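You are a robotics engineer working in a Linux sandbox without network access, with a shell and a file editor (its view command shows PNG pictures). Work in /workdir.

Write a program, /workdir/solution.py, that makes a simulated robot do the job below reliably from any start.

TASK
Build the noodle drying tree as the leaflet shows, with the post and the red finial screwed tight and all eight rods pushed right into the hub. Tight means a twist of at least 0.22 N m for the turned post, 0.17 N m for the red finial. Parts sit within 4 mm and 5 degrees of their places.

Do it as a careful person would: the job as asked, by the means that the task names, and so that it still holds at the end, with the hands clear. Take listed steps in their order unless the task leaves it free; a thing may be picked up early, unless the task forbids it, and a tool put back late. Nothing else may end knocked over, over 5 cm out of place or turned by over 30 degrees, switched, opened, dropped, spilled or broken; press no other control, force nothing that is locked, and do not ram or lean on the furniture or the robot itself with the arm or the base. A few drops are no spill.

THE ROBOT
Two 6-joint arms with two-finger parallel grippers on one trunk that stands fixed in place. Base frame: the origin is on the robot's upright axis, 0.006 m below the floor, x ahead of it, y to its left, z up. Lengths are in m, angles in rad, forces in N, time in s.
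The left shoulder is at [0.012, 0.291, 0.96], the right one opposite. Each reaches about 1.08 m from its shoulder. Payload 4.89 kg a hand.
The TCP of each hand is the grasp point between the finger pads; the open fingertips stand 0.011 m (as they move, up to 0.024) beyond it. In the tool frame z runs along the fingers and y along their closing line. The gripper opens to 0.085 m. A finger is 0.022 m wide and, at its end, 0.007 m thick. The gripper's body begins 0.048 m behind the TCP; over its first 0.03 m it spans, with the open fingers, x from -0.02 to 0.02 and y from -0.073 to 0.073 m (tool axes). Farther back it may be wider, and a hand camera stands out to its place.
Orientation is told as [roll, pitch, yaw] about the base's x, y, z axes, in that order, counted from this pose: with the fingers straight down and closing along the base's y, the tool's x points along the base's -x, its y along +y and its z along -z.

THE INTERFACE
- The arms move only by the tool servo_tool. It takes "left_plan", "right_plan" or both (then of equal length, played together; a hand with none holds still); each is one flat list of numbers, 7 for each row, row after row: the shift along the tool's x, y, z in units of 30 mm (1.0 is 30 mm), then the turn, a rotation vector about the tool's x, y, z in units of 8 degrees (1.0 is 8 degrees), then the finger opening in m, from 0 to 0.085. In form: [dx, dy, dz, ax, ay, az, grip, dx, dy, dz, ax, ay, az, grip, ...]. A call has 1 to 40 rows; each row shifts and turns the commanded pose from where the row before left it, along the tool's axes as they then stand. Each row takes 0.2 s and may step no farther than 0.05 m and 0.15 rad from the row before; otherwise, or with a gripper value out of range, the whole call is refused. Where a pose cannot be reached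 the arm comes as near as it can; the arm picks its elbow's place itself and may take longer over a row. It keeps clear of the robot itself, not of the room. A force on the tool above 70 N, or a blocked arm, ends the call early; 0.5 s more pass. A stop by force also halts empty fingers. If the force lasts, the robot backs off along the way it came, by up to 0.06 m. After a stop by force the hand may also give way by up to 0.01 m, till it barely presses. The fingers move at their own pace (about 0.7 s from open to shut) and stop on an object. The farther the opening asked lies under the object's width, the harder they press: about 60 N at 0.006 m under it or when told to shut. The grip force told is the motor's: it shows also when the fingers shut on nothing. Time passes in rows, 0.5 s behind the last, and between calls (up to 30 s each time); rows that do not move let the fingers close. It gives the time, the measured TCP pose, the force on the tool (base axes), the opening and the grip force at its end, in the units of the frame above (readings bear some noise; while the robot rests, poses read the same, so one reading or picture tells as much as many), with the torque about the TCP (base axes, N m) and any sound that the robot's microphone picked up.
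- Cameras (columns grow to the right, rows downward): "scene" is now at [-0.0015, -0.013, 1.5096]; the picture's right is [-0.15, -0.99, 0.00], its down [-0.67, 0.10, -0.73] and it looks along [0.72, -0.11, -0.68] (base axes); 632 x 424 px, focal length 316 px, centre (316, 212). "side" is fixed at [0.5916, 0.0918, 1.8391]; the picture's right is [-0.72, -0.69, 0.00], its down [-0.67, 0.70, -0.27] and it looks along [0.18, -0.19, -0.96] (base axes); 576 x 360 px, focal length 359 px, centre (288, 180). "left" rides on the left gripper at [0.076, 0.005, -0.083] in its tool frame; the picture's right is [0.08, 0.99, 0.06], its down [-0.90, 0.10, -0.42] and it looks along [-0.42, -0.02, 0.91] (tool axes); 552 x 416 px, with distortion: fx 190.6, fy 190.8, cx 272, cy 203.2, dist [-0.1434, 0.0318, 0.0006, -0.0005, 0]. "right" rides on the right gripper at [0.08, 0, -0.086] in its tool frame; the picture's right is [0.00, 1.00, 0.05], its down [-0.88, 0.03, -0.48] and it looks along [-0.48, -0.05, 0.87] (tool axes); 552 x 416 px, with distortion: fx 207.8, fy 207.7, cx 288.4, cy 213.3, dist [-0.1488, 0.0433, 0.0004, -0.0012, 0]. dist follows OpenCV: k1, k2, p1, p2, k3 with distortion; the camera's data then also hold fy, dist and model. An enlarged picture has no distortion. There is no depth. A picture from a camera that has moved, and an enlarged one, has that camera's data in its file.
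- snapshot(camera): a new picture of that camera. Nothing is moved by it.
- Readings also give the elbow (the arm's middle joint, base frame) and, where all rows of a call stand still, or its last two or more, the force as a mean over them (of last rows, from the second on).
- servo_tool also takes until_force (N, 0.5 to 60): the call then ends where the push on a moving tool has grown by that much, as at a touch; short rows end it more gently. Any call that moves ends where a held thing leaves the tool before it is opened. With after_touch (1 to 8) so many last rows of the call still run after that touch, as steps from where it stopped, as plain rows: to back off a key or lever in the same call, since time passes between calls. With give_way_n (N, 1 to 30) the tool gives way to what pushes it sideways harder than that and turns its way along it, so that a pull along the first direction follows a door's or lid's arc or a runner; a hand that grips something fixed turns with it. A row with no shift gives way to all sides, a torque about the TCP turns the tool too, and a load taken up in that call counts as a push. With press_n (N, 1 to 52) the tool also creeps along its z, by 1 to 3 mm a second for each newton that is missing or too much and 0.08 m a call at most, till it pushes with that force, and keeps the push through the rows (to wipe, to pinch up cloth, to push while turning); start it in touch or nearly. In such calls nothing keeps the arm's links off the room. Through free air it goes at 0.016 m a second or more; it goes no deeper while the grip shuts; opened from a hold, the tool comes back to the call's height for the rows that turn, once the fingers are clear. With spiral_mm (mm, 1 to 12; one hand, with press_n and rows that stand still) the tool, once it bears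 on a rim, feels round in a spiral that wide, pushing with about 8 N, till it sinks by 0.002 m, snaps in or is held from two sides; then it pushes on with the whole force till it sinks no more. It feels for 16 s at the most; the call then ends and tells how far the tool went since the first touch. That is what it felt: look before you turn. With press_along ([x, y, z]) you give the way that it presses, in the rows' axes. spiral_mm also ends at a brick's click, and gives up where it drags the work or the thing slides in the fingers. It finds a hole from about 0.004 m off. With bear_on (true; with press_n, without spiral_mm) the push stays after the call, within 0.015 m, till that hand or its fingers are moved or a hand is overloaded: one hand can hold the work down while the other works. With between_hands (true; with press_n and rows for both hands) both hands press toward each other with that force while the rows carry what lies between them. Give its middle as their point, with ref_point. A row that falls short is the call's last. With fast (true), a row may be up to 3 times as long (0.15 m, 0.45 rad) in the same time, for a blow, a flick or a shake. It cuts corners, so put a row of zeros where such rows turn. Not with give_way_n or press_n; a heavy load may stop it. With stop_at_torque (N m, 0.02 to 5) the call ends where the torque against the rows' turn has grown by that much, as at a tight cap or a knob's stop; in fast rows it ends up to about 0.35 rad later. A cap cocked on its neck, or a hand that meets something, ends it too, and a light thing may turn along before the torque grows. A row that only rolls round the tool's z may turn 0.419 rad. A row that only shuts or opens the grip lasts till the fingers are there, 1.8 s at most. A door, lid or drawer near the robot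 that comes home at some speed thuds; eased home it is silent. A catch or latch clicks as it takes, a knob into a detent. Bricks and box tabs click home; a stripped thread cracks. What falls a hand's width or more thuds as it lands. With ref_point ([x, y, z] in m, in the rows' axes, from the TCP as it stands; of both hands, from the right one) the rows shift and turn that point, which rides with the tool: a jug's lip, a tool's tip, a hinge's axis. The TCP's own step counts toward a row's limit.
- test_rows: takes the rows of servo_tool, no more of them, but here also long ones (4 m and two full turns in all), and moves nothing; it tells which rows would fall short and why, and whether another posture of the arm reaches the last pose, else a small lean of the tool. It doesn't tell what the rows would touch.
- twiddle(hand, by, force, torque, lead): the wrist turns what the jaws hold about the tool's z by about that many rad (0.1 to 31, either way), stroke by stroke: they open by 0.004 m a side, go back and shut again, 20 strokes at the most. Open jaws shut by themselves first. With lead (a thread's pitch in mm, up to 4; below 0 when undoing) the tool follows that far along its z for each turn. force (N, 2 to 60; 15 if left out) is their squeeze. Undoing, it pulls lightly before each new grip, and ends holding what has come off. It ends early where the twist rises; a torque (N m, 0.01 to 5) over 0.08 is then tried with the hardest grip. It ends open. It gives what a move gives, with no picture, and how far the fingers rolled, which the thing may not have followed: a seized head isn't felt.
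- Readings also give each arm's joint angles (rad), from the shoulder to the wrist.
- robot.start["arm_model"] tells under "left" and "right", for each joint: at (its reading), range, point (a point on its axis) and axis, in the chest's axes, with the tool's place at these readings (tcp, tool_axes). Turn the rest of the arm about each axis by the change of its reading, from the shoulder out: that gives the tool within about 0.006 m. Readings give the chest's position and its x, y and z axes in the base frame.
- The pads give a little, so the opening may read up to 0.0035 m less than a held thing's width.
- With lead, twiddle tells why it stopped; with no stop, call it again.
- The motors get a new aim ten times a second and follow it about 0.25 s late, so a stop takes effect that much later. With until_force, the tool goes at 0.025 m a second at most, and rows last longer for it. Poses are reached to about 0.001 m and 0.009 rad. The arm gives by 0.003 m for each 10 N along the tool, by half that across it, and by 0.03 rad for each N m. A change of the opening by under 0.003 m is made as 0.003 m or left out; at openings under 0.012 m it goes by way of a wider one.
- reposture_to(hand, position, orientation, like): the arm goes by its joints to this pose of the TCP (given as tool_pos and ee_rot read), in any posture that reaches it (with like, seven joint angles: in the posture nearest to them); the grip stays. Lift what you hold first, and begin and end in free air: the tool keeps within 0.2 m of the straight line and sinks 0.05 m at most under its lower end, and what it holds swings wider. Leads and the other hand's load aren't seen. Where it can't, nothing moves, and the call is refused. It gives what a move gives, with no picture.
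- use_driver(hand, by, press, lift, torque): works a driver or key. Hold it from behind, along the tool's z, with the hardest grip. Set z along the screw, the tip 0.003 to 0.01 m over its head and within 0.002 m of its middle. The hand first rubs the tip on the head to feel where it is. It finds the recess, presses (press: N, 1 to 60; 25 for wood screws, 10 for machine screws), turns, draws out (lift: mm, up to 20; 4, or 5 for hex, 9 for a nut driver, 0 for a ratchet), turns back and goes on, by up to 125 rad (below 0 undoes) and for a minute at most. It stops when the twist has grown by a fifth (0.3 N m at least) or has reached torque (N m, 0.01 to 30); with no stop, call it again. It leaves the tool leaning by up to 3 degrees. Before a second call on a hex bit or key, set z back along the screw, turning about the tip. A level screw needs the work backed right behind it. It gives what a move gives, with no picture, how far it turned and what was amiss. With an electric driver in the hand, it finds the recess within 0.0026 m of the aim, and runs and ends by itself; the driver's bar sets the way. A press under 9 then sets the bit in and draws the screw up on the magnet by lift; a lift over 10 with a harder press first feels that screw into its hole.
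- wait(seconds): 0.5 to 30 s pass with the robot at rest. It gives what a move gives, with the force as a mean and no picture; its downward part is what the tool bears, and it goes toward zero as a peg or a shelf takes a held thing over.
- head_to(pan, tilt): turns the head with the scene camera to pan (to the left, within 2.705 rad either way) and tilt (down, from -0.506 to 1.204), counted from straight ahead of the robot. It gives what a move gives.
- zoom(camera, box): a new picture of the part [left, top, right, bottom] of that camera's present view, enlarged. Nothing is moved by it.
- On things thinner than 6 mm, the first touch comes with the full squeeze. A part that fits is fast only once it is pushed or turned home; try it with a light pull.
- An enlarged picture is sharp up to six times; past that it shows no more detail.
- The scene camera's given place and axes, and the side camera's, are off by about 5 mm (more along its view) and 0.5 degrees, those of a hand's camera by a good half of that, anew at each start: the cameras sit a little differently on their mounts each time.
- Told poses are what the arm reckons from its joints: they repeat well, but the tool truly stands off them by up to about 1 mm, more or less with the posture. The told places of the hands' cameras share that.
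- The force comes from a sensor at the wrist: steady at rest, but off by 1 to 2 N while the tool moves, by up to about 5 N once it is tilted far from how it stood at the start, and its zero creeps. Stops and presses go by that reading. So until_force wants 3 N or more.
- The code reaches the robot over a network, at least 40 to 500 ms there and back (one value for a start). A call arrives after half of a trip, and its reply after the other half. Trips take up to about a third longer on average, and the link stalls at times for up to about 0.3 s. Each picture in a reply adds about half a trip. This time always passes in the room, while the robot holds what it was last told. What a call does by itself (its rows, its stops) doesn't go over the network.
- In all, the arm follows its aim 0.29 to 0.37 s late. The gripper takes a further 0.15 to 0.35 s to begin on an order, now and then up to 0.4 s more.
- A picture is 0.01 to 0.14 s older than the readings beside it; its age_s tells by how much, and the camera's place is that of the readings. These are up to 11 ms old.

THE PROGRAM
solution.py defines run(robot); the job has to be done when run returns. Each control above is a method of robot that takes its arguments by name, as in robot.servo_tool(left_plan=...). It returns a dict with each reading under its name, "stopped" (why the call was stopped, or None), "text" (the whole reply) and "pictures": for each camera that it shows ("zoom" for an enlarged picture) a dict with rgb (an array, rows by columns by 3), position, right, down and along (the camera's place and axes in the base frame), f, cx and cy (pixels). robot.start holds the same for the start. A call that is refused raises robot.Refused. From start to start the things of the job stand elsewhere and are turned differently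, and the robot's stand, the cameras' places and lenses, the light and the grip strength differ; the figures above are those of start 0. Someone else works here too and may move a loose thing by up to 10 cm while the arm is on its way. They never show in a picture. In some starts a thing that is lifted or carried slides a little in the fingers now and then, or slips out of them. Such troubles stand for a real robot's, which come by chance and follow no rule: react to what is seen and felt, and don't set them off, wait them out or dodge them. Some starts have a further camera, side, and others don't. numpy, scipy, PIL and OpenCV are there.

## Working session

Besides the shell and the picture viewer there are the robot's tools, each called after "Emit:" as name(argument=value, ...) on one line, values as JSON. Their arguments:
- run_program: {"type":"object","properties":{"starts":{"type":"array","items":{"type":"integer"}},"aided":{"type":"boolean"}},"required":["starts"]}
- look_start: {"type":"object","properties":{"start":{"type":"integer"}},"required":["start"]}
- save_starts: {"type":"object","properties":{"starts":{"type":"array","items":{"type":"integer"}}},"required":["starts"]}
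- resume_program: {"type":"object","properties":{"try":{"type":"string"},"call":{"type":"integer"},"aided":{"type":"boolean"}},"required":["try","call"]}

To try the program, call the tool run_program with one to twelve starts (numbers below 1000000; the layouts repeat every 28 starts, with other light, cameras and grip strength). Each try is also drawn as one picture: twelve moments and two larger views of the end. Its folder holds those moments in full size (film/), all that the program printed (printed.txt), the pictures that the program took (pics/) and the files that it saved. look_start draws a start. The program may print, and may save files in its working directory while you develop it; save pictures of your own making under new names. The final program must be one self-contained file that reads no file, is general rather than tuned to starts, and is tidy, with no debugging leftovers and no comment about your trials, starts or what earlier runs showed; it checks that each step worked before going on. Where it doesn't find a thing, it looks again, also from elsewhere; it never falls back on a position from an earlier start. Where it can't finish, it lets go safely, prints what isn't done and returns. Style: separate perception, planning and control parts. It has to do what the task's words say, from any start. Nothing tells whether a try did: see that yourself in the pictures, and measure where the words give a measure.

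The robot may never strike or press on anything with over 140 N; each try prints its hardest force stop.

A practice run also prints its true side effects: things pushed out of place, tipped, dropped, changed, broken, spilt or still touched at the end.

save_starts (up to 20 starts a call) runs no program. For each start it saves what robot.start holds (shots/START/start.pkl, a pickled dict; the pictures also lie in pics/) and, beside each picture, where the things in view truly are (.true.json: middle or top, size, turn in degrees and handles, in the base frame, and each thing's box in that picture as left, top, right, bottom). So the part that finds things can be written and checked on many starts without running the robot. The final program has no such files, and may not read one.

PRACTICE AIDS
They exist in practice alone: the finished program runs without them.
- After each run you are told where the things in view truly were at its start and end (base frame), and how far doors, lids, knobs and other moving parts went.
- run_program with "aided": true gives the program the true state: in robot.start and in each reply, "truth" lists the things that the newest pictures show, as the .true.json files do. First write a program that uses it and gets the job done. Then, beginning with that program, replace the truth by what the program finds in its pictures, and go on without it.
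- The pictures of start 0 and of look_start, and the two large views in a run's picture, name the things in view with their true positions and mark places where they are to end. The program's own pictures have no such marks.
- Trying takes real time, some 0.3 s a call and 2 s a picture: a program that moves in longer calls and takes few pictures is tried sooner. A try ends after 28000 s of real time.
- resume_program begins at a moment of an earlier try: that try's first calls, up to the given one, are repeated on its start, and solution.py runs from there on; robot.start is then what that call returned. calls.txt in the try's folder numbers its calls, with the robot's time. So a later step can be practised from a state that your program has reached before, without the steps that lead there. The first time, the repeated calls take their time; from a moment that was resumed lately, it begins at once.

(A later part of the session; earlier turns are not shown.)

```bash
cd /workdir && cat src/30_kin.py src/32_plan.py
```

```text
# ======================================================================================
# Planning
# ======================================================================================

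class Arm:
    """Kinematics of one arm, in its elbow-up, wrist-out posture.

    A posture is six joint angles. The right arm is reckoned as the mirror image of the left.
    """

    REAL_JOINTS = [0, 1, 3, 4, 5, 6]

    def __init__(self, hand, model, chest):
        self.mirror = np.diag([1.0, 1.0 if hand == "left" else -1.0, 1.0, 1.0])
        point = np.array(model["point"])
        across = unit(model["axis"][1])
        self.base = point[0] + chest
        self.upper, self.fore = (norm(np.cross(point[b] - point[a], across)) for a, b in ((1, 3), (3, 4)))
        self.offset = abs((point[5] - point[0]) @ across)
        self.wrist = abs((point[6] - point[5]) @ unit(model["axis"][5]))
        self.tool = abs((model["tcp"] - point[5]) @ unit(model["axis"][6]))
        self.low, self.high = np.array(model["range"])[self.REAL_JOINTS].T + [[0.06], [-0.06]]
        self.low[4], self.high[4] = 0.3, np.pi - 0.3

    def links(self, q):
        """Shoulder, elbow and both wrist points, then the arm plane's normal, wrist axis and tool axis."""
        out = heading(-q[..., 0])
        across = np.cross(UP, out)

        def in_plane(from_upright):
            return np.sin(from_upright)[..., None] * out + np.cos(from_upright)[..., None] * UP

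        flip = np.diag(self.mirror)[:3]
        shoulder = self.base * flip - self.offset * across
        elbow = shoulder + self.upper * in_plane(q[..., 1])
        first = elbow + self.fore * in_plane(q[..., 1] + q[..., 2])
        wrist_axis = in_plane(q[..., 1] + q[..., 2] - q[..., 3] + np.pi / 2)
        tool_axis = np.sin(q[..., 4:5]) * np.cross(across, wrist_axis) - np.cos(q[..., 4:5]) * across
        second = first + self.wrist * wrist_axis
        return [v * flip for v in (shoulder, elbow, first, second, across, wrist_axis, tool_axis)]

    def forward(self, q):
        *_, second, _, wrist_axis, z = self.links(q)
        side = np.cross(z, wrist_axis) * self.mirror[1, 1]
        return frame(second + self.tool * z, z, np.sin(q[..., 5:]) * side - np.cos(q[..., 5:]) * wrist_axis)

    def solve(self, pose, strict=True):
        """Postures for tool poses. Where there is none: NaN if strict, else the nearest, whatever the limits."""
        pose = self.mirror @ motion(-self.base) @ pose @ self.mirror
        z = axis(pose)
        second = place(pose) - self.tool * z
        with np.errstate(invalid="ignore"):
            swing = bearing(second) + np.arcsin(self.offset / norm(second[..., :2]))
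            out = heading(swing)
            across = np.cross(UP, out)
            wrist_axis = unit(np.cross(z, across))
            first = second - self.wrist * wrist_axis
            ahead, above = np.sum(first * out, -1), first[..., 2]
            stretch = (ahead ** 2 + above ** 2 - self.upper ** 2 - self.fore ** 2) / (2 * self.upper * self.fore)
            bend = np.arccos(np.clip(stretch, -1, 1))
            lift = np.arctan2(ahead, above) - np.arctan2(self.fore * np.sin(bend),
                                                         self.upper + self.fore * np.cos(bend))
            pitch = lift + bend - np.arctan2(-wrist_axis[..., 2], np.sum(wrist_axis * out, -1))
            yaw = np.arccos(np.clip(-np.sum(z * across, -1), -1, 1))
            roll = np.arctan2(-np.sum(wrist_axis * axis(pose, 1), -1), -np.sum(wrist_axis * axis(pose, 0), -1))
            q = np.stack([-swing, lift, bend, pitch, yaw, roll], -1)
            possible = np.all((q >= self.low) & (q <= self.high), -1) & (np.abs(stretch) < 1)
            return np.where(possible[..., None], q, np.nan) if strict else q

    def balls(self, q):
        """Balls that stand in for the upper arm, the forearm and the wrist."""
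        shoulder, elbow, first, second, across, *_ = self.links(q)
        aside = self.offset * across
        chain = [(shoulder + share * (elbow - shoulder), 0.07) for share in (0.6, 0.8, 1)]
        chain += [(elbow + aside + share * (first - elbow), 0.055) for share in np.linspace(0, 1, 7)]
        chain += [(first + aside / 2, 0.045)] + [(first + share * (second - first), 0.048) for share in (-0.2, 0.4, 1)]
        return np.stack([np.concatenate([centre, np.full_like(centre[..., :1], r)], -1) for centre, r in chain], -2)


def fingertip(opening):
    """How far the fingertips stand beyond the TCP; they swing on links 0.057 m long."""
    return np.sqrt(0.057 ** 2 - (opening / 2 - 0.006) ** 2) - 0.033


def gripper_balls(opening, camera=(0.088, 0, -0.102)):
    """Balls that stand in for the gripper and its camera, in the tool frame."""
    y, tip = np.asarray(opening) / 2, fingertip(opening)
    finger = [(x, y + 0.0037, tip - 0.0042, 0.004) for x in (-0.0065, 0, 0.0065)]
    finger += [(x, y + 0.0052, tip - back, 0.0055) for x in (-0.006, 0.006) for back in (0.012, 0.021, 0.031)]
    finger += [(x, y + 0.009, tip - 0.044, 0.009) for x in (-0.007, 0.007)]
    finger += [(0, y + 0.019, tip - 0.054, 0.014), (0, 0.044 + 0.35 * y, -0.068, 0.018)]
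    balls = finger + [(x, -side, z, r) for x, side, z, r in finger]
    balls += [(0, -0.018, -0.069, 0.022), (0.008, 0, -0.072, 0.02), (0, 0.018, -0.069, 0.022)]
    balls += [(-0.048, 0, -0.118, 0.025), (0.055, 0, -0.12, 0.018), (*camera, 0.027)]
    balls += [(0, 0, -0.108, 0.041), (0, 0, -0.15, 0.043), (0, 0, -0.195, 0.045)]
    return np.stack([np.stack(np.broadcast_arrays(y, *ball)[1:], -1) for ball in balls], -2)


Grasps = namedtuple("Grasps", "pose width cost")  # tool poses in the part's frame
Grip = namedtuple("Grip", "hand pose width cost")  # one chosen grasp
Socket = namedtuple("Socket", "base pose depth")  # a part goes in along its -z, by `depth`, to this pose on `base`

PLAY = 0.011  # how much wider than a part the fingers open
STANDOFF = 0.05  # how far before a grasp the hand stops to look
LIFT = 0.06
HOPELESS = 25.0  # a plan that costs this much would touch something
HANDOVER_COST = 12.0
FIRST_STROKE = 0.9  # the turn that starts a thread
TURNED_OVER = motion(turn=np.pi * X)


def spins(count):
    return motion(turn=np.linspace(0, 2 * np.pi, count, endpoint=False)[:, None] * UP)


def backed(pose, distance=STANDOFF):
    return pose @ motion(-distance * UP)


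def swung(pose, angles, centre):
    """A pose turned about the upright line through a centre."""
    return motion(turn=np.asarray(angles)[..., None] * UP, about=centre) @ pose


def symmetries(shape, count):
    """Turns that leave a part as good as it was."""
    return np.concatenate([spins(count), spins(count) @ TURNED_OVER]) if shape.name == "rod" else spins(count)


def approaches(shape, count):
    """Turns about its axis from which a part can be pinched; the hub's boss lines itself up in the jaws."""
    if shape.kind.sides == 8:
        return np.concatenate([spins(8) @ motion(turn=skew * UP) for skew in (0, -0.14, 0.14)]), np.repeat([0, 4, 4], 8)
    return symmetries(shape, count), 0


@lru_cache(maxsize=None)
def grasps_of(shape):
    """All pinches across a part's axis, from one side of it, that keep the gripper off the part."""
    height, slant, side, depth = combinations(shape.level(shape.kind.pinches), np.radians(np.arange(0, 181, 7.5)),
                                              (-1, 1), (0.004, 0.0065, 0.009, 0.014))
    width = 2 * shape.radius_at(height)
    forward = np.sin(slant)[:, None] * X - np.cos(slant)[:, None] * UP
    pose = frame(height[:, None] * UP - (fingertip(width) - depth)[:, None] * forward, forward,
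                 np.cross(side[:, None] * Y, forward))
    free = np.ones(len(pose), bool)
    for distance, play in ((0, 0.007), (0.012, PLAY), (0.025, PLAY)):
        balls = moved(backed(pose, distance), gripper_balls(width + play))
        free &= np.all(shape.distance(balls[..., :3]) - balls[..., 3] > 0.0014 + 0.1 * balls[..., 3], 1)
    cost = 250 * np.maximum(0.011 - depth, 0) - 20 * depth + 15 * np.abs(height * np.sin(slant)) + 0.3
    return Grasps(pose[free], width[free], cost[free])


def cheapest(costs, extra):
    """The index and total of the least of `costs` plus `extra`, which is reckoned only where it can matter."""
    order = np.argsort(costs, axis=None)
    best = None, np.inf
    for start in range(0, np.isfinite(costs).sum(), 300):
        batch = np.unravel_index(order[start:min(start + 300, np.isfinite(costs).sum())], costs.shape)
        if costs[batch][0] >= min(best[1], 2 * HOPELESS):
            break
        totals = costs[batch] + extra(*batch)
        if totals.min() < best[1]:
            best = tuple(index[totals.argmin()] for index in batch), totals.min()
    return best


class Planner:
    """Chooses grasps and ways by their cost: awkward postures and nearness to things cost, contact is hopeless."""

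    def __init__(self, rig, table, parts):
        self.rig, self.table, self.parts = rig, table, parts

    def strain(self, hand, poses):
        """The cost of the arm's postures; infinite out of reach."""
        q = self.rig.arms[hand].solve(poses)
        tilt = np.arccos(np.clip(-poses[..., 2, 2], -1, 1))
        cost = (4 * ramp(q[..., 2], 0.65, 0.15) ** 2 + ramp(np.abs(q[..., 5]), 2.6, 3.0)
                + 1.5 * tilt ** 2 + 6 * ramp(tilt, 1.0, 1.6))
        return np.where(q[..., 2] > 0.15, cost, np.inf)

    def crowding(self, hand, poses, opening, ignore=(), margin=0.002):
        """The cost of how near the arm, and what it holds, come to other things."""
        opening = np.broadcast_to(opening, poses.shape[:-2])
        balls = [self.rig.balls(hand, poses, opening)]
        balls += [moved(poses @ part.pose, part.shape.balls) for part in self.parts
                  if part.carrier == hand and part not in ignore]
        balls = np.nan_to_num(np.concatenate(balls, -2))
        centres, radii = balls[..., :3], balls[..., 3]
        distance = self.table.distance(centres)
        for part in self.parts:
            if part not in ignore and part.carrier != hand and not part.lost:
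                pose = part.where(self.rig.tools)
                near = np.abs(centres - place(pose)).max(-1) < part.shape.extent + 1.5 * radii + np.max(margin)
                distance[near] = np.minimum(distance[near], part.shape.distance(apply(inverse(pose), centres[near])))
        other = self.rig.balls(OTHER[hand])
        gap, nearest = cKDTree(other[:, :3]).query(centres, distance_upper_bound=0.2)
        distance = np.minimum(distance, gap - other[nearest % len(other), 3])
        squeeze = np.max(1 - (distance - radii) / (margin + 0.45 * radii), -1).clip(0, 4)
        return 4 * squeeze ** 2 + 60 * np.maximum(squeeze - 0.75, 0)

    def mounting(self, hand, shape, grasps, sockets, count=24):
        """For each grasp, the least cost of putting the part into one of the sockets, that socket and the tool's pose."""
        homes = np.array([socket.base.where(self.rig.tools) @ socket.pose for socket in sockets])
        poses = homes[:, None] @ symmetries(shape, count) @ grasps.pose[:, None, None]
        before = motion((sockets[0].depth + 0.03) * axis(homes))[:, None] @ poses
        mouths = place(homes) - shape.half * axis(homes)
        eyes = place(poses @ self.rig.mounts[hand])
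        cost = np.maximum(self.strain(hand, poses), self.strain(hand, before)) + 20 * norm(eyes - mouths[:, None])
        stages = [poses]
        if shape.name in THREADS:
            stages.append(swung(poses, -FIRST_STROKE, mouths[0]))
            cost = cost + self.swing_strain(hand, poses, -FIRST_STROKE, mouths[0])
        shortlist = np.argsort(cost.reshape(len(cost), -1), 1)[:, :count // 3]
        index = (np.arange(len(cost))[:, None], *np.unravel_index(shortlist, cost.shape[1:]))
        cost, ok = cost[index], np.isfinite(cost[index])
        held = [part for part in self.parts if part.carrier in HANDS]
        opening = np.broadcast_to(grasps.width[:, None] + PLAY, ok.shape)[ok]
        with self.rig.imagined_home(OTHER[hand]):
            cost[ok] += np.max([self.crowding(hand, stage[index][ok], opening, held) for stage in stages], 0)
        best = np.arange(len(cost)), cost.argmin(1)
        return cost[best] - 2, index[1][best], poses[index][best]

    def swing_strain(self, hand, poses, angle, centre):
        """The worst strain while poses turn about an upright line; infinite where the wrist would have to unwind."""
        way = np.array([swung(poses, share * angle, centre) for share in np.linspace(0, 1, 3 + int(abs(angle) / 0.8))])
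        jumps = np.abs(np.diff(self.rig.arms[hand].solve(way)[..., 5], axis=0)).max(0) > 2
        return np.where(jumps, np.inf, self.strain(hand, way).max(0))

    def pick(self, part, sockets, hands=HANDS):
        """The best grip on a lying part, minding that it is to go into one of the sockets."""
        grasps, (turns, skew_cost) = grasps_of(part.shape), approaches(part.shape, 72)
        local = turns @ grasps.pose[:, None]
        poses = part.pose @ local
        best = Grip(None, None, None, np.inf)
        for hand in hands:
            cost = np.maximum(self.strain(hand, poses), self.strain(hand, motion(0.03 * UP) @ backed(poses, 0.003)))
            usable = np.isfinite(cost).any(1)
            if not usable.any():
                continue
            onward = self.mounting(hand, part.shape, Grasps(*(field[usable] for field in grasps)), sockets)[0]
            cost[usable] += (grasps.cost[usable] + np.minimum(onward, HANDOVER_COST))[:, None] + skew_cost

            def crowding(i, j):
                stages = ((0, PLAY), (0, 0), (0.025, PLAY))
                return np.max([self.crowding(hand, backed(poses[i, j], distance), grasps.width[i] + play, [part])
                               for distance, play in stages], 0)

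            with self.rig.imagined_home(OTHER[hand]):
                index, total = cheapest(np.where(cost < best.cost, cost, np.inf), crowding)
            if total < best.cost:
                best = Grip(hand, local[index], grasps.width[index[0]], total)
        return best

    def handover(self, part, sockets):
        """Where the hand that holds a part should offer it, and the other hand's grip on it."""
        giver, taker = part.carrier, OTHER[part.carrier]
        grasps, (turns, skew_cost) = grasps_of(part.shape), approaches(part.shape, 12)
        onward = self.mounting(taker, part.shape, grasps, sockets)[0]
        local = motion(turn=bearing(axis(inverse(part.pose), 1)) * UP * (part.shape.kind.sides > 8)) @ turns
        local = local @ grasps.pose[:, None]
        holding = moved(inverse(part.pose), gripper_balls(self.rig.opening(giver) + PLAY))
        taking = moved(local, gripper_balls(grasps.width + PLAY)[:, None])
        gap = np.min([np.min(norm(taking[..., :3] - ball[:3]) - 1.25 * (taking[..., 3] + ball[3]), -1)
                      for ball in holding], 0)
        spread = np.arccos(np.clip(axis(local) @ axis(inverse(part.pose)), -1, 1))
        cost = (grasps.cost + np.minimum(onward, HANDOVER_COST + 3))[:, None] + skew_cost + 2 * ramp(gap, 0.01, 0)
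        cost = np.where(gap > 0.001, cost + 3 * ramp(spread, 1.6, 3), np.inf)
        i, j = np.unravel_index(np.argsort(cost, axis=None)[:40], cost.shape)

        front = np.arange(0.6, 0.9, 0.02)[:, None] * X
        spot = front[np.argmax(self.table.margin(front) > 0.13)] + (self.table.height + 0.22) * UP
        tilt, toward, roll = combinations(np.radians([15, 30, 45, 60, 75]), *[np.radians(np.arange(0, 360, 20))] * 2)
        attitudes = motion(turn=tilt[:, None] * heading(toward)) @ frame(np.zeros(3), -UP, heading(roll))
        spots = spot + np.array([(0, 0, 0), (-0.08, 0, 0.16)])
        offers = (motion(spots)[:, None] @ attitudes @ motion(-place(part.pose))).reshape(-1, 4, 4)
        takes = offers[:, None] @ part.pose @ local[i, j]
        total = self.strain(giver, offers)[:, None] + self.strain(taker, takes) + cost[i, j]

        def crowding(offer, take):
            first = self.rig.balls(giver, offers[offer], np.full(len(offer), 0.04))
            second = self.rig.balls(taker, takes[offer, take], grasps.width[i[take]])
            first, second = first[:, first[0, :, 3] > 0.03, None], second[:, None, second[0, :, 3] > 0.02]
            between = np.min(norm(first[..., :3] - second[..., :3]) - first[..., 3] - second[..., 3], (1, 2))
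            with self.rig.imagined_home(taker):
                giving = self.crowding(giver, offers[offer], 0.04, margin=0.03)
            with self.rig.imagined_home(giver):
                receiving = self.crowding(taker, takes[offer, take], 0.04, [part], 0.03)
            return (giving + receiving + HOPELESS * ramp(between, 0.05, 0.01) ** 2
                    + 0.2 * self.strain(giver, backed(offers[offer])) + 0.2 * self.strain(taker, backed(takes[offer, take])))

        index, total = cheapest(total, crowding)
        if total > HOPELESS + HANDOVER_COST:
            raise Trouble(f"the {part.shape.name} cannot be passed to the other hand")
        offer, take = index
        return offers[offer], Grip(taker, local[i[take], j[take]], grasps.width[i[take]], total)

    def turning(self, part, angles, centre):
        """The best grip on a mounted part for turning it about the tree by one of the angles, and that angle.

        Earlier angles are preferred; on a thread, so are upright and wide grips.
        """
        grasps, turns = grasps_of(part.shape), symmetries(part.shape, 24)
        local = turns @ grasps.pose[:, None]
        poses = part.where(self.rig.tools) @ local
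        grasp, turn = np.nonzero(poses[..., 2, 2] < -0.45)
        poses, best = poses[grasp, turn], (Grip(None, None, None, np.inf), 0.0)
        weakness = (part.shape.name in THREADS) * (8 * norm(poses[:, :2, 2]) + 5 * ramp(grasps.width[grasp], 0.03, 0.018))
        for hand, (rank, angle) in itertools.product(HANDS, enumerate(angles)):
            cost = (self.swing_strain(hand, poses, angle, centre) + 0.3 * self.strain(hand, backed(poses, 0.035))
                    + grasps.cost[grasp] + 0.7 * rank + weakness)

            def crowding(i):
                opening = grasps.width[grasp[i]] + PLAY
                riders = [other for other in self.parts if other.carrier is not None]
                way = swung(poses[i], np.linspace(0.25, 1, 4)[:, None] * angle, centre)
                return np.maximum(self.crowding(hand, poses[i], opening, [part]),
                                  self.crowding(hand, way, opening, riders).max(0))

            with self.rig.imagined_home(OTHER[hand]):
                index, total = cheapest(np.where(cost < best[0].cost, cost, np.inf), crowding)
            if total < best[0].cost:
                best = Grip(hand, local[grasp[index], turn[index]], grasps.width[grasp[index]], total), angle
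        return best

    def laying(self, part):
        """The tool's pose for laying a held part down on a free spot of the table."""
        hand, shape = part.carrier, part.shape
        spots = self.table.grid[::10, ::10].reshape(-1, 3)
        room = np.minimum(self.table.margin(spots) - 0.05, self.table.space[::10, ::10, 0].ravel())
        for other in self.parts:
            if other.carrier is None and not other.lost:
                room = np.minimum(room, other.shape.distance(apply(inverse(other.pose), spots + 0.015 * UP)))
        spots = spots[room > min(shape.extent + 0.02, room.max() - 0.01)]
        rests = [rest for rest in shape.kind.rests if shape.name != "rod" or rest[1] < 10]
        lying = np.concatenate([poses[::max(1, len(poses) // 12)] for poses in resting_poses(shape, rests)])
        tools = (lying[:, None] @ symmetries(shape, 24) @ inverse(part.pose)).reshape(-1, 4, 4)
        poses = motion(spots)[:, None] @ tools[np.argsort(tools[:, 2, 2])[:60]]
        cost = self.strain(hand, poses) + 3 * norm(place(poses) - place(self.rig.tools[hand]))
        index, _ = cheapest(cost, lambda i, j: self.crowding(hand, poses[i, j], self.rig.opening(hand) + PLAY, [part]))
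        if index is None:
            raise Trouble(f"there is no spot to lay the {shape.name} down")
        return poses[index]

    def vantage(self, hand, near, target):
        """A pose of the hand, turned like `near` and not far from it, from which its camera sees a part well."""
        shifts = np.stack(combinations((-0.04, 0, 0.04, 0.08), (-0.04, 0, 0.04), (0, -0.04, -0.08)), -1)
        poses, pose = near @ motion(shifts), target.where(self.rig.tools)
        seen = []
        for tool in poses:
            view = self.rig.preview(hand, tool)
            rim, _ = target.shape.outline(apply(inverse(pose), view.eye), 40)
            seen.append(view.shows(apply(pose, rim), target).mean())
        cost = self.strain(hand, poses) + self.crowding(hand, poses, self.rig.opening(hand), margin=0.01)
        return poses[np.argmin(cost + 12 * norm(shifts) - 6 * np.minimum(seen, 0.85))]

    def lookout(self, hand, spot, target, roll):
        """A pose above all clutter from which the hand's camera sees a spot of the table and a target."""
        outward = unit((spot - self.rig.arms[hand].base) * (1, 1, 0))
        nearer, extra = combinations(np.arange(0, 0.7, 0.03), (0, 0.3, -0.3))
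        eyes = spot * (1, 1, 0) - nearer[:, None] * outward + (self.table.height + 0.49) * UP
        right = heading(bearing(outward) + np.pi / 2 + (roll + extra) * self.rig.arms[hand].mirror[1, 1])
        poses = frame(eyes, (spot + target) / 2 - eyes, right) @ motion(turn=-0.3 * X) @ inverse(self.rig.mounts[hand])
        return poses[np.argmax(self.strain(hand, poses) < 3.5)]

    def route(self, hand, goal):
        """Postures that lead the hand through free air to a goal; between them each joint moves evenly."""
        arm, ends = self.rig.arms[hand], np.array([self.rig.tools[hand], goal])
        inward = unit((arm.base - place(ends)) * (1, 1, 0))
        detours = [motion(up * UP + back * inward) @ ends for up, back in ((0.05, 0.005), (0.13, 0.04), (0.26, 0.12))]
        nodes = arm.solve(np.concatenate([ends, backed(ends, 0.08), *detours, [self.rig.homes[hand]]]))
        nodes[0] = self.rig.posture(hand)
        if np.isnan(nodes[1, 0]):
            raise Trouble("a pose is out of reach")
        nodes = nodes[~np.isnan(nodes[:, 0])]
        costs = np.zeros((len(nodes), len(nodes)))
        for a, b in itertools.combinations(range(len(nodes)), 2):
            poses = sweep(arm, nodes[a], nodes[b], 0.4)
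            away = norm(place(poses)[:, None] - place(ends)).min(1, keepdims=True)
            crowding = self.crowding(hand, poses, self.rig.opening(hand), margin=np.minimum(0.004 + 0.4 * away, 0.05))
            costs[a, b] = 0.5 + 0.08 * len(poses) + 0.5 * crowding.sum() + crowding.max()
            if b == 1 and crowding.max() < 0.3:
                break
        _, previous = dijkstra(costs, directed=False, indices=0, return_predecessors=True)
        order = [1]
        while order[0]:
            order.insert(0, previous[order[0]])
        return nodes[order]


def sweep(arm, start, end, pace=1.0):
    """Tool poses from one posture to another, without the first, at most `pace` times a row's limit apart."""
    coarse = arm.forward(np.linspace(start, end, 13))
    steps = inverse(coarse[:-1]) @ coarse[1:]
    count = 12 * max(norm(place(steps)).max() / 0.044, norm(turn_of(steps)).max() / 0.135) / pace
    return arm.forward(np.linspace(start, end, int(count) + 2)[1:])


def lined_up(tool, held, home):
    """The tool's pose that brings the axis and middle of a held part onto those of its home."""
    way = axis(held) * np.sign(axis(held) @ axis(home))
    return motion(place(home) - place(held), turn_between(way, axis(home)), place(held)) @ tool
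```

```bash
cd /workdir && cat src/10_view.py src/12_fit.py src/14_search.py
```

```text
# ======================================================================================
# Perception
# ======================================================================================

class Lens:
    """What is learnt about a camera: how it sits against its told pose, and how it shows white."""

    def __init__(self):
        self.pose, self.white = np.eye(4), np.ones(3)


class View:
    """One picture with its camera's model, the robot's tools and body (as balls) at that time, and the known parts."""

    def __init__(self, picture, lens, tools=None, balls=np.zeros((0, 4)), parts=()):
        self.lens, self.tools, self.balls, self.parts = lens, tools, balls, parts
        self.rgb = cv2.GaussianBlur((picture["rgb"] / lens.white).astype(np.float32), (0, 0), 0.7)
        self.size = np.array(self.rgb.shape[1::-1])
        self.pose = frame(picture["position"], picture["along"], picture["right"])
        self.focal = np.array([picture["f"], picture.get("fy", picture["f"])])
        self.centre = np.array([picture["cx"], picture["cy"]]) - 0.5
        self.dist = picture.get("dist")

    @property
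    def eye(self):
        return place(self.pose @ self.lens.pose)

    def to_pixels(self, flat):
        if self.dist is not None:
            k1, k2, p1, p2, k3 = self.dist
            x, y = flat[..., 0], flat[..., 1]
            r2 = np.minimum(x * x + y * y, 6.0)
            radial = 1 + r2 * (k1 + r2 * (k2 + r2 * k3))
            flat = np.stack([x * radial + 2 * p1 * x * y + p2 * (r2 + 2 * x * x),
                             y * radial + 2 * p2 * x * y + p1 * (r2 + 2 * y * y)], -1)
        return flat * self.focal + self.centre

    def project(self, points):
        local = apply(inverse(self.pose @ self.lens.pose), points)
        depth = local[..., 2:]
        return np.where(depth > 0.01, self.to_pixels(local[..., :2] / np.maximum(depth, 0.01)), -1e4)

    def frames(self, points):
        pixels = self.project(points)
        return np.all((pixels >= 2) & (pixels <= self.size - 3), -1)

    def shows(self, points, owner=None):
        """Which of the points are in the picture and not behind the robot, nor behind a part other than their owner."""
        shown = self.frames(points) & ~behind_balls(points, self.eye, self.balls)
        for part in self.parts if owner else ():
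            if part is not owner and not part.lost:
                inward = inverse(part.where(self.tools))
                shown &= ~part.shape.hides(apply(inward, points), apply(inward, self.eye))
        return shown

    def colours_at(self, points):
        return sample(self.rgb, self.project(points))

    @cached_property
    def table_tone(self):
        tone = np.log(self.rgb[::3, ::3].mean(-1) + 6)
        return np.average(tone, weights=likeness("green", self.rgb[::3, ::3]) + 1e-3)

    def evidence(self, colour, points):
        """How well the picture matches a material at these points, by hue and by brightness."""
        rgb = self.colours_at(points)
        tone = np.log(rgb.mean(-1) + 6) - self.table_tone
        limits = {"white": (0.0, 0.5), "beech": (-0.4, 0.6), "walnut": (0.4, -0.3)}.get(colour, (-1.0, -0.4))
        return likeness(colour, rgb) * ramp(tone, *limits)

    def bare_table(self):
        """A mask of the pixels that show the table's even green."""
        logs = np.log(cv2.GaussianBlur(self.rgb, (0, 0), 0.7) + 6)
        hue = logs[..., :2] - logs[..., 1:]
        green = likeness("green", self.rgb) > 0.9
        usual = np.median(hue[green], 0) if green.any() else np.ones(2)
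        tone = logs.mean(-1)
        uneven = np.abs(tone - (cv2.medianBlur(np.uint8(44 * tone), 9) + 0.5) / 44) > 0.07
        covered = np.uint8(uneven | (norm(hue - usual) > 0.5 * norm(usual)) | (np.abs(tone - self.table_tone) > 0.7))
        # Glass shows only as thin, broken edges: fill in what lies between such.
        thin = covered & ~cv2.dilate(cv2.erode(covered, np.ones((8, 8))), np.ones((15, 15)))
        return np.float32(1 - (covered | cv2.morphologyEx(thin, cv2.MORPH_CLOSE, np.ones((19, 19)))))


def balance_white(view, foot):
    """Takes the marble foot in a picture as that camera's white."""
    white = np.median(view.colours_at(apply(foot.pose, 0.5 * foot.shape.mesh[-2:-1]))[0], 0) * view.lens.white
    view.lens.white = white / white.mean()


def behind_balls(points, eye, balls):
    """Which of the points lie behind, or nearly behind, one of the balls (x, y, z, radius)."""
    centres = balls[:, :3] - eye
    along = unit(points - eye) @ centres.T
    depth = np.clip(along, 0, norm(points - eye)[..., None])
    crossed = norm(centres) ** 2 + depth * (depth - 2 * along) < (1.1 * balls[:, 3] - 0.0005) ** 2
    return np.any(crossed & (norm(centres) > balls[:, 3] + 0.015), -1)


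def sample(image, pixels):
    """Bilinear samples of an image at a two-dimensional array of pixel positions; zero outside."""
    return cv2.remap(image, np.clip(pixels, -10, 1e4).astype(np.float32), None, cv2.INTER_LINEAR)


def likeness(colour, rgb):
    """How well pixels match the hue of a material, from 0 to 1."""
    red, green, blue = np.moveaxis(np.log(rgb + 6), -1, 0)
    redness, warmth = red - green, red - blue
    if colour == "green":
        return ramp(redness, -0.04, -0.12) * ramp(green - blue, -0.16, -0.08)
    if colour == "red":
        return ramp(redness, 0.35, 0.65)
    if colour in ("beech", "oak", "walnut"):
        return ramp(warmth, 0.05, 0.22) * ramp(redness, -0.04, 0.04) * ramp(redness, 0.85, 0.6)
    if colour == "white":
        return ramp(np.abs(redness), 0.22, 0.1) * ramp(np.abs(warmth), 0.4, 0.22) * ramp(green, 4.0, 4.6)
    return ramp(np.maximum(red, green), 5.5, 3.3)


Edges = namedtuple("Edges", "points pixels normals spread share")


def find_edges(part, view, reach):
    """Looks across the part's expected outline, up to `reach` to either side, for its edges."""
    pose = part.where(view.tools)
    local, outward = part.shape.outline(apply(inverse(pose), view.eye), 240)
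    shown = view.shows(apply(pose, local), part)
    local, outward = local[shown], outward[shown]
    if len(local) < 24:
        return None
    pixels = view.project(apply(pose, local))
    per_metre = (view.project(apply(pose, local + 1e-4 * outward)) - pixels) / 1e-4
    along = np.cross(outward, unit(apply(inverse(pose), view.eye) - local))
    normals = unit(view.project(apply(pose, local + 1e-4 * along)) - pixels)[:, ::-1] * [1, -1]
    span = np.maximum(reach * norm(per_metre), 2.5)[:, None]
    step = np.maximum(span / 20, 0.7)
    offsets = step * np.arange(-24, 25)
    across = pixels[:, None] + offsets[..., None] * normals[:, None]
    sideways = normals[:, None, ::-1] * [1, -1]
    colours = np.mean([sample(view.rgb, across + shift * sideways) for shift in (-1.2, 0, 1.2)], 0)
    own = np.maximum(likeness(part.shape.colour, colours), 0.4 * (part.shape.colour == "red"))  # gloss hides the red
    change = np.sqrt(colours[:, 2:] + 6) - np.sqrt(colours[:, :-2] + 6)
    contrast = norm(change - 0.6 * change.mean(-1, keepdims=True))
    before, middle, after = contrast[:, 2:-4], contrast[:, 3:-3], contrast[:, 4:-2]
    offsets = offsets[:, 4:-4]
    score = (np.sqrt(ramp(middle, 0.15, 1.5)) * own[:, 1:-7] * (1 - 0.6 * own[:, 7:-1])
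             * (middle >= before) * (middle > after) * (np.abs(offsets) <= span) * (1 - 0.5 * (offsets / span) ** 2)
             * np.all((across[:, 4:-4] > 1.5) & (across[:, 4:-4] < view.size - 2.5), -1))
    best = np.arange(len(local)), score.argmax(1)
    peak = 0.5 * (after[best] - before[best]) / np.maximum(2 * middle[best] - before[best] - after[best], 1e-6)
    found = score[best] > 0.1
    pixels = pixels + (offsets[best] + peak * step[:, 0])[:, None] * normals
    spread = np.hypot(0.35, 0.00012 * norm(per_metre))
    ends = np.abs(outward[:, 2]) > 0.4
    weight = np.where(ends, np.clip(0.5 * np.sum(~ends) / max(ends.sum(), 4), 1, None), 1)
    return Edges(local[found], pixels[found], normals[found], spread[found], weight[found] / weight.sum())


def edge_errors(part, view, edges):
    offsets = view.project(apply(part.where(view.tools), edges.points)) - edges.pixels
    return np.sum(offsets * edges.normals, -1) / edges.spread


class Freedom:
    """How far a pose may be off: the spreads of its shifts and turns in a frame, and of its size."""

    def __init__(self, owner, shift, turn, axes=np.eye(4), growth=0.0):
        self.owner, self.axes, self.start = owner, axes, inverse(axes) @ owner.pose
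        self.spreads = np.r_[np.broadcast_to(shift, 3), np.broadcast_to(turn, 3), growth]
        self.values = np.zeros(7)

    def nudge(self, index, amount):
        self.set(self.values + amount * np.eye(7)[index])

    def set(self, values):
        """Puts the pose off its start by seven values, counted in spreads."""
        self.values, step = values, values * self.spreads
        self.owner.pose = self.axes @ motion(step[:3], step[3:6]) @ np.diag([1 + step[6]] * 3 + [1]) @ self.start


def fit(sightings, freedoms, reach, stiffness=1.0):
    """Moves the free poses till the outlines lie on the edges in the pictures.

    Sightings are (part, view) pairs. Returns for each the share of its visible outline that matches, or NaN
    if it is hidden. Blur and shading make an outline seem a little wider or narrower, so each may swell.
    """
    unknowns = [(freedom, index) for freedom in freedoms for index in np.flatnonzero(freedom.spreads)]
    prior = np.r_[np.full(len(unknowns), stiffness ** 2), np.ones(len(sightings))]
    for span in np.geomspace(reach, 0.0006, 3 + int(np.log2(reach / 0.001))):
        found = [(part, view, find_edges(part, view, span)) for part, view in sightings]

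        def errors():
            return np.concatenate([[0.0]] + [edge_errors(*item) for item in found if item[2]])

        error, slopes = errors(), []
        for freedom, index in unknowns:
            freedom.nudge(index, 0.01)
            slopes.append((errors() - error) / 0.01)
            freedom.nudge(index, -0.01)
        owners = np.r_[-1, np.repeat(np.arange(len(found)), [len(edges.share) if edges else 0 for *_, edges in found])]
        slopes = np.array(slopes + [owners == number for number in range(len(found))], float)
        values = np.r_[[freedom.values[index] for freedom, index in unknowns], np.zeros(len(found))]
        step = np.zeros(len(slopes))
        for tolerance in np.geomspace(1 + np.percentile(np.abs(error), 85), 1.5, 8):
            weighted = slopes * 0.15 / (1 + ((error + step @ slopes) / tolerance) ** 2) ** 1.5
            step = -np.linalg.solve(weighted @ slopes.T + np.diag(prior), weighted @ error + prior * values)
        for (freedom, index), amount in zip(unknowns, step):
            freedom.nudge(index, amount)
    return np.array([item[2].share @ (np.abs(edge_errors(*item)) < 3) if item[2] else np.nan for item in found])


def mean_match(matches):
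    return np.nansum(matches) / max(np.sum(np.isfinite(matches)), 1)


def colour_contrast(part, view, poses):
    """For each pose, how much more the part's colour shows just inside its outline than just outside."""
    rim, outward = part.shape.outline(apply(inverse(part.where(view.tools)), view.eye), 120)
    inside, outside = (np.einsum("nij,kj->nki", poses[:, :3, :3], rim + shift * outward) + place(poses)[:, None]
                       for shift in (-0.003, 0.003))
    return np.mean(view.evidence(part.shape.colour, inside) - view.evidence(part.shape.colour, outside), 1)


def fit_widely(sightings, freedom, others=()):
    """Fits with ever less trust in the present pose, for as long as it matches badly. Returns the mean match."""
    freedoms, best = [freedom, *others], (-1.0, None)

    def starts():
        yield np.zeros(7), 5.0
        yield np.zeros(7), 1.0
        trials, poses = np.random.default_rng(0).uniform(-2.5, 2.5, (2500, 7)), []
        for values in trials:
            freedom.set(values)
            poses.append([part.where(view.tools) for part, view in sightings])
        scores = sum(colour_contrast(*pair, column) for pair, column in zip(sightings, np.swapaxes(poses, 0, 1)))
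        for values in trials[np.argsort(-scores)[:6]]:
            yield values, 1.0

    for values, stiffness in starts():
        for each in freedoms:
            each.set(values * (each is freedom))
        matches = fit(sightings, freedoms, 0.003 if stiffness > 1 else 0.008, stiffness)
        if mean_match(matches) > best[0] + 0.04:
            best = mean_match(matches), [each.values.copy() for each in freedoms]
        if best[0] > (0.96 if stiffness > 1 else 0.82) and not np.any(matches < 0.5):
            break
    for each, values in zip(freedoms, best[1]):
        each.set(values)
    return best[0]


def level_grid(low, high, cell):
    """Points of a level grid between two corners, at the height of the first."""
    x, y = np.meshgrid(np.arange(low[0], high[0], cell), np.arange(low[1], high[1], cell), indexing="ij")
    return np.stack([x, y, np.full_like(x, low[2])], -1)


def shadow(shape, pose, eye, cell):
    """A mask, centred on the part, of what it covers of the level plane through its middle."""
    rays = apply(pose, shape.mesh) - eye
    cast = (eye + rays * (pose[2, 3] - eye[2]) / np.minimum(rays[..., 2:], -0.02) - place(pose))[..., 1::-1] / cell
    half = int(np.abs(cast).max()) + 5
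    mask = np.zeros((2 * half + 1, 2 * half + 1), np.uint8)
    for band in np.concatenate([cast[:-1], cast[1:]], 1):
        cv2.fillConvexPoly(mask, cv2.convexHull(np.round(16 * (band + half)).astype(np.int32)), 1, shift=4)
    return mask


def resting_poses(shape, rests):
    """For each way that the part can lie: its poses over the origin, at all distinct headings."""
    for tilt, height in rests:
        period = 2 * np.pi / (shape.kind.sides if tilt % 180 == 0 else 2 if shape.name == "rod" else 1)
        yaws = np.arange(0, period, max(0.01, 0.4 * shape.radius * (tilt % 180 > 0)) / shape.extent)
        yield motion(UP * height * shape.size / 1000, yaws[:, None] * UP) @ motion(turn=np.radians(tilt) * Y)


def guesses(shape, rests, view, table, centre, radius, count):
    """The likeliest resting poses of a part within `radius` of a spot, from patches of its colour."""
    cell, found = 0.003, []
    middle = np.r_[centre[:2], table.height]
    for poses in resting_poses(shape, rests):
        poses = motion(middle) @ poses
        grid = level_grid(place(poses[0]) - (radius + shape.extent) * (X + Y), middle + radius + shape.extent, cell)
        evidence = view.evidence(shape.colour, grid).astype(np.float32)
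        allowed = (table.margin(grid) > 0.01) & (norm(grid - place(poses[0])) < radius)
        scores = []
        for pose in poses:
            inside = shadow(shape, pose, view.eye, cell)
            around = cv2.dilate(inside, np.ones((5, 5), np.uint8)) - inside
            scores.append(cv2.filter2D(evidence, -1, np.float32(inside / inside.sum() - around / around.sum())))
        best = np.max(scores, 0) * allowed
        for i, j in np.argwhere((best == ndimage.maximum_filter(best, 11)) & (best > 0.15)):
            pose = poses[np.argmax([score[i, j] for score in scores])]
            found.append((best[i, j], motion(grid[i, j] - place(pose)) @ pose))
    return [pose for _, pose in sorted(found, key=lambda item: -item[0])[:count]]


def lying_freedom(part, shift=0.006, turn=0.08):
    return Freedom(part, [shift, shift, 0.0008], [0.005, 0.005, turn], motion(place(part.pose)))


def colour_share(part, view):
    """How much of the part's expected area has its colour."""
    pose = part.where(view.tools)
    rim, _ = part.shape.outline(apply(inverse(pose), view.eye), 60)
    inner = apply(pose, np.concatenate([rim * share for share in (0.3, 0.6, 0.8)]))
    return np.average(view.evidence(part.shape.colour, inner[None])[0], weights=view.shows(inner, part) + 1e-6)


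def recognise(shape, rests, view, table, centre, radius):
    """The parts of this shape that lie near a spot, best match first; one may be there twice."""
    fitted = []
    for pose in guesses(shape, rests, view, table, centre, radius, 6):
        part = Part(shape, pose)
        match = fit([(part, view)], [lying_freedom(part)], 0.006)[0]
        if match > 0.72 and colour_share(part, view) > 0.45 and view.frames(apply(part.pose, shape.mesh)).all():
            fitted.append((match, part))
    return [part for _, part in sorted(fitted, key=lambda item: -item[0])]


def coincide(shape, pose, other, view):
    """Whether a part at this pose would be the same patch of the picture as another, known part."""
    known = other.where(view.tools)
    rays = apply(pose, np.linspace(-0.8, 0.8, 9)[:, None] * shape.half * UP) - view.eye
    spine = view.eye + rays * (known[2, 3] - view.eye[2]) / rays[:, 2:]
    inside = other.shape.distance(apply(inverse(known), spine)) < 0.002
    return inside.mean() > 0.5 and (other.shape.name != "foot" or shape.name == "foot")


class Table:
    """The green top: its height, its outline, and the other things that stand on it."""

    CELL, LAYER, TALLEST = 0.004, 0.008, 0.3

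    def __init__(self, view, height):
        self.space = self.tops = None
        self.measure(view, height)

    def measure(self, view, height):
        self.height = height
        self.grid = level_grid((0.3, -1.2, height), (1.6, 1.2), self.CELL)
        green = ndimage.binary_opening(likeness("green", view.colours_at(self.grid)) > 0.5, iterations=2)
        labels, count = ndimage.label(green)
        if not count:
            raise Trouble("the table is not in sight")
        top = self.grid[labels == 1 + np.bincount(labels.ravel())[1:].argmax()]
        centre, sides, angle = cv2.minAreaRect(np.float32(top[:, :2]))
        self.pose, self.half = motion((*centre, height), np.radians(angle) * UP), np.array(sides) / 2
        self.grid = level_grid(top.min(0) - 0.1 * (X + Y), top.max(0) + 0.1, self.CELL)

    def margin(self, points):
        """How far points lie inside the table's edge."""
        return np.min(self.half - np.abs(apply(inverse(self.pose), points)[..., :2]), -1)

    def map_clutter(self, views, parts):
        """Finds where something other than the parts hides the green, and how tall it can be at most."""
        masks = [view.bare_table() for view in views]
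        covered = self.margin(self.grid) > 0.025
        for view, mask in zip(views, masks):
            covered &= sample(mask, view.project(self.grid)) < 0.5
        racks = np.zeros_like(covered)
        for part in parts:
            distance = part.shape.distance(apply(inverse(part.pose), self.grid * (1, 1, 0) + part.pose[2, 3] * UP))
            if part.shape.name == "rod":
                racks |= covered & (distance < 0.045)
            else:
                covered &= distance > 0.02
        things = ndimage.binary_opening(covered & ~racks, np.ones((4, 4)))
        levels = np.arange(0.02, self.TALLEST, self.LAYER)
        columns = self.grid[things][:, None] + levels[:, None] * UP
        solid, witnesses = np.ones(columns.shape[:2], bool), 0
        for view, mask in zip(views, masks):
            solid &= sample(cv2.erode(mask, np.ones((5, 5))), view.project(columns)) < 0.5
            behind = view.eye + (columns - view.eye) * (self.height - view.eye[2]) / (columns - view.eye)[..., 2:]
            witnesses += view.shows(columns) & (self.margin(behind) > 0.02)
        solid &= (witnesses >= 2) | np.logical_and.accumulate(solid, 1)
        self.tops = racks * self.LAYER
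        self.tops[things] = np.max(solid * levels, 1, initial=0.02) + self.LAYER
        self.slope_leaflet(things)
        self.tops = np.maximum(self.tops, ndimage.maximum_filter(self.tops * (self.tops > 0.1), 7))
        self.measure_space()

    def measure_space(self):
        filled = (np.arange(0, self.TALLEST + 0.15, self.LAYER) <= self.tops[..., None]) & (self.tops[..., None] > 0)
        spacing = (self.CELL, self.CELL, self.LAYER)
        self.space = np.float32(ndimage.distance_transform_edt(~filled, spacing)
                                - ndimage.distance_transform_edt(filled, spacing) + self.CELL * filled)

    def slope_leaflet(self, things):
        """The widest thing is the leaflet, a card that leans back by 30 degrees."""
        labels, _ = ndimage.label(things)
        card = labels == 1 + np.bincount(labels.ravel(), minlength=2)[1:].argmax()
        if card.sum() * self.CELL ** 2 > 0.025:
            depth = self.grid[card] @ heading(wrap(bearing(axis(self.pose, 0)), np.pi / 2))
            self.tops[card] = np.minimum(self.tops[card], 1.8 * (depth - depth.min()))

    def distance(self, points):
        """How far points are from the table and from the clutter on it."""
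        distance = np.maximum(points[..., 2] - self.height, -0.03 - self.margin(points))
        if self.space is None:
            return distance - self.TALLEST
        cells = np.moveaxis((points - self.grid[0, 0]) / (self.CELL, self.CELL, self.LAYER), -1, 0)
        return np.minimum(distance, ndimage.map_coordinates(self.space, cells, order=1, mode="nearest"))
```

```bash
cd /workdir && head -c 6500 runs/017_start41/log.txt | cut -c1-220; echo ...; grep -n TROUBLE runs/017_start41/log.txt | head
```

```text
[0] ===== finding the parts 0
[29] calibration [0.904 0.95  1.    1.    1.    1.    0.783 0.983 1.    0.992 1.   ]
[43] survey 1.032 0.7472 ((foot [0.858 0.288 0.763]) (post [0.886 0.433 0.766]) (hub [0.945 0.044 0.77 ]) (finial [0.818 0.135 0.763])) 13
[43] ===== screwing the post into the foot 64
[43] take post left cost 4.884 at [-0.007  0.    -0.036] [ 0.707  0.    -0.707] tool [ 0.632  0.331 -0.701]
[45] lying post 0.8979 [-0.701 -0.224 -0.01 ]
[47] reach left [-0.834  0.027 -0.013] [ 0.209  0.797 -0.226] None
[48] closed -0.0002689 93 [ 0.4 -0.1 -0.8]
[50] held post 0.8165 [0.96  0.005 0.032] [-0.001 -0.012  0.001]
[50] mounting cost 2.73 [ 0.699 -0.001 -0.716]
[52] tree [0.99] [ 0.483 -0.433 -1.215]
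[53] held post 0.8907 [-2.1 -0.4  4.5] [-0.002  0.024  0.003]
[56] joint [0.84  0.961 0.973 0.799] [-1.8  0.3  0.1] [ 0.114 -0.14  -0.075] [ 0.002 -0.009  0.   ]
[58] push [0.  0.1 4.5] [ 0.2 -0.1 -0.8] True
[59] push [0.  0.  4.5] [ 1.5 -0.4 -0.7] True
[60] first stroke 3.961 [ 0.7 -0.1  5.8] None
[61] pull [ 0.  -0.1  0. ] [ 0.1 -0.5 -2.8] True
[62] pull [ 0.  -0.1  0. ] [ 0.  -1.2 -2.7] True
[64] screw left 0.62 -5 0.03716 [ 0.  0. -1.]
[66] tree [1.    0.992] [-1.8  0.2  0.2]
[68] reach left [-1.8  0.2  0.2] [-0.288 -0.82  -0.33 ] None
[70] closed -0.001463 24.2 [0.5 0.2 2.2]
[71] stroke -5.004 0.05192 [ 2.5 -1.7 -0.5] [ 0.491 -0.521  0.   ] False
[75] closed -0.0003627 20.3 [ 2.2  2.  -0.1]
[76] stroke -5 0.009457 [ 3.1 -0.2 -2.9] [ 0.185 -0.226  0.   ] False
[80] closed -0.001163 12.3 [ 2.   2.7 -0.6]
[81] stroke -5 0.02068 [ 1.   2.8 -6.2] [-0.206  0.253  0.   ] False
[86] closed -0.0003627 18.5 [ 1.7 -0.9  2.3]
[87] stroke -5 0.02979 [ 0.4 -0.7 -0.5] [ 0.044 -0.09   0.   ] False
[91] closed -0.0006627 12.9 [ 0.5 -0.4 -0.4]
[92] stroke -2.93 -0.1103 [ 0.6  0.4 -0.1] [-0.183  0.565  0.   ] True
[94] closed -0.001163 83.5 [ 0.5 -0.4 -0.1]
[135]   twists [0.15 0.15 0.16 0.15 0.16 0.16 0.17 0.16 0.17 0.17 0.17 0.17 0.18 0.18 0.18 0.18 0.18 0.17 0.17 0.16 0.16 0.15 0.18 0.18 0.18 0.18 0.17 0.19 0.18 0.19 0.18 0.19 0.18 0.19 0.19 0.19 0.19 0.19 0.18 0.18] dri
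[139] closed -0.0003627 24.4 [ 0.4 -0.3 -0.4]
[140] stroke -0.021 -0.1899 [ 0.6  0.1 -1.3] [-0.004 -0.     0.   ] True
[142] closed -0.001163 74.7 [ 0.1  0.  -1. ]
[147]   twists [ 0.    0.    0.01 -0.  ] drift -7.008e-05
[151] closed -0.001163 24.8 [ 0.6  0.  -0.6]
[152] stroke -0.018 -0.2406 [ 0.8  0.3 -0.3] [-0.004 -0.005  0.   ] True
[154] closed -0.001463 84.1 [ 0.6  0.3 -0.5]
[195]   twists [0.24 0.22 0.22 0.21 0.22 0.21 0.2  0.2  0.19 0.2  0.19 0.19 0.18 0.17 0.23 0.22 0.22 0.22 0.22 0.21 0.2  0.21 0.2  0.2  0.19 0.19 0.18 0.17 0.18 0.18 0.23 0.23 0.23 0.22 0.22 0.2  0.21 0.2  0.2  0.2 ] dri
[199] closed -0.001163 24.6 [ 0.4 -0.2 -0.3]
[200] stroke -0.016 -0.2099 [ 0.3 -0.1 -1.1] [ 0.001 -0.008  0.   ] True
[202] closed -0.001463 83.2 [ 0.2 -0.2 -1.1]
[243]   twists [0.22 0.22 0.21 0.21 0.21 0.2  0.19 0.2  0.18 0.19 0.18 0.17 0.17 0.17 0.16 0.16 0.16 0.23 0.22 0.21 0.22 0.2  0.21 0.21 0.2  0.18 0.18 0.18 0.18 0.17 0.17 0.22 0.23 0.2  0.21 0.22 0.2  0.2  0.2  0.2 ] dri
[247] closed -0.001163 23.7 [ 0.6 -0.3 -0.5]
[248] stroke -0.018 -0.2002 [ 1.   0.  -0.4] [-0.005  0.004  0.   ] True
[250] closed -0.001463 74.7 [ 0.9  0.  -0.1]
[291]   twists [0.24 0.23 0.22 0.22 0.21 0.21 0.21 0.21 0.19 0.19 0.19 0.19 0.18 0.18 0.18 0.17 0.17 0.23 0.24 0.23 0.23 0.21 0.21 0.21 0.21 0.19 0.18 0.19 0.19 0.18 0.19 0.17 0.23 0.22 0.23 0.21 0.2  0.23 0.2  0.21] dri
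[295] closed -0.001163 24.5 [ 0.8 -0.2 -0.5]
[296] stroke -0.015 -0.21 [ 0.3  0.2 -0.8] [ 0. -0.  0.] True
[298] closed -0.001463 75 [ 0.1  0.  -0.5]
[303]   twists [ 0. -0. -0. -0.] drift 0.009986
[307] closed -0.001463 24.8 [ 0.2  0.3 -0.3]
[308] stroke -0.018 -0.22 [ 0.3 -0.2 -0.8] [ 0. -0.  0.] True
[310] closed -0.001463 74 [ 0.1 -0.4 -0.8]
[351]   twists [0.24 0.23 0.23 0.23 0.22 0.23 0.22 0.21 0.19 0.2  0.19 0.19 0.19 0.19 0.18 0.17 0.18 0.17 0.18 0.17 0.23 0.23 0.23 0.24 0.21 0.22 0.21 0.21 0.21 0.21 0.19 0.19 0.19 0.18 0.17 0.17 0.17 0.24 0.23 0.23] dri
[355] closed -0.001163 24.2 [ 0.5  0.1 -0.4]
[356] stroke -0.016 -0.23 [-0.1  0.4 -0.4] [ 0.005 -0.004  0.   ] True
[358] closed -0.001463 74.8 [-0.4  0.  -0.4]
[399]   twists [0.23 0.23 0.23 0.21 0.21 0.21 0.2  0.2  0.19 0.19 0.19 0.18 0.24 0.23 0.22 0.21 0.21 0.21 0.19 0.2  0.2  0.18 0.19 0.17 0.23 0.23 0.22 0.23 0.23 0.19 0.22 0.21 0.19 0.19 0.19 0.17 0.18 0.22 0.24 0.22] dri
[403] closed -0.001163 23.8 [ 0.6  0.1 -0.6]
[404] stroke -0.01201 -0.2002 [ 0.7  0.7 -0.5] [ 0.007 -0.005  0.   ] True
[406] closed -0.001463 83.3 [ 0.4  0.4 -0.9]
[447]   twists [0.22 0.23 0.23 0.22 0.21 0.21 0.2  0.2  0.19 0.19 0.19 0.19 0.18 0.17 0.17 0.17 0.16 0.16 0.16 0.16 0.15 0.15 0.15 0.15 0.14 0.14 0.14 0.13 0.13 0.13 0.13 0.12 0.12 0.12 0.11 0.11 0.11 0.11 0.11 0.1 ] dri
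[451] closed -0.001463 24.9 [ 0.4  0.3 -0.1]
[452] stroke -0.014 -0.2101 [ 0.1  0.5 -0.5] [-0.  0.  0.] True
[454] closed -0.001163 74.7 [ 0.1  0.2 -0.6]
[495]   twists [0.23 0.23 0.22 0.22 0.22 0.2  0.2  0.19 0.18 0.18 0.18 0.18 0.16 0.17 0.24 0.22 0.21 0.2  0.21 0.21 0.19 0.18 0.18 0.18 0.17 0.23 0.23 0.23 0.22 0.19 0.2  0.2  0.19 0.18 0.19 0.17 0.18 0.23 0.23 0.21] dri
[499] closed -0.001163 24.4 [-0.3  0.2 -1.1]
[500] stroke -0.016 -0.21 [ 0.7 -0.1 -0.8] [ 0.008 -0.002  0.   ] True
[502] closed -0.001463 74.9 [ 0.4  0.  -0.9]
[507]   twists [-0.01 -0.   -0.    0.01] drift 0.009989
[511] closed -0.001463 25.3 [ 0.8  0.4 -0.9]
[512] stroke -0.014 -0.22 [-0.2  0.2 -1.1] [0. 0. 0.] True
[514] closed -0.001163 83.2 [-0.8  0.  -1. ]
[555]   twists [0.23 0.22 0.21 0.21 0.23 0.22 0.2  0.22 0.21 0.22 0.19 0.2  0.23 0.21 0.21 0.22 0.22 0.21 0.2  0.2  0.19 0.19 0.19 0.22 0.22 0.22 0.23 0.22 0.21 0.21 0.21 0.2  0.19 0.19 0.23 0.22 0.22 0.21 0.21 0.19] dri
[558] TROUBLE the post does not get tight
[558] screw left 0.62 -5 0.03716 [ 0.  0. -1.]
[560] tree [0.993 0.769] [ 0.095 -0.02  -0.239]
[562] reach left [ 0.095 -0.02  -0.239] [-0.208  0.462 -0.23 ] None
[564] closed -0.001163 23.8 [ 0.4  0.  -0.9]
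[565] stroke -0.024 -0.1699 [-0.2 -0.1 -0.4] [-0.  0.  0.] True
[567] closed -0.001163 74.8 [-0.2 -0.2 -0.6]
[572]   twists [-0.01  0.   -0.01  0.  ] drift -5.61e-05
[576] closed -0.001163 24.8 [ 0.1  0.6 -1.1]
[577] stroke -0.014 -0.1899 [-0.6 -0.1 -0.5] [0. 0. 0.] True
[579] closed -0.001163 75.2 [-0.4 -0.1 -1. ]
[620]   twists [0.24 0.23 0.23 0.22 0.22 0.21 0.2  0
...
78:[558] TROUBLE the post does not get tight
146:[1151] TROUBLE the post does not get tight
214:[1780] TROUBLE the post does not get tight
282:[2337] TROUBLE the post does not get tight
350:[2966] TROUBLE the post does not get tight
418:[3595] TROUBLE the post does not get tight
486:[4224] TROUBLE the post does not get tight
554:[4817] TROUBLE the post does not get tight
```

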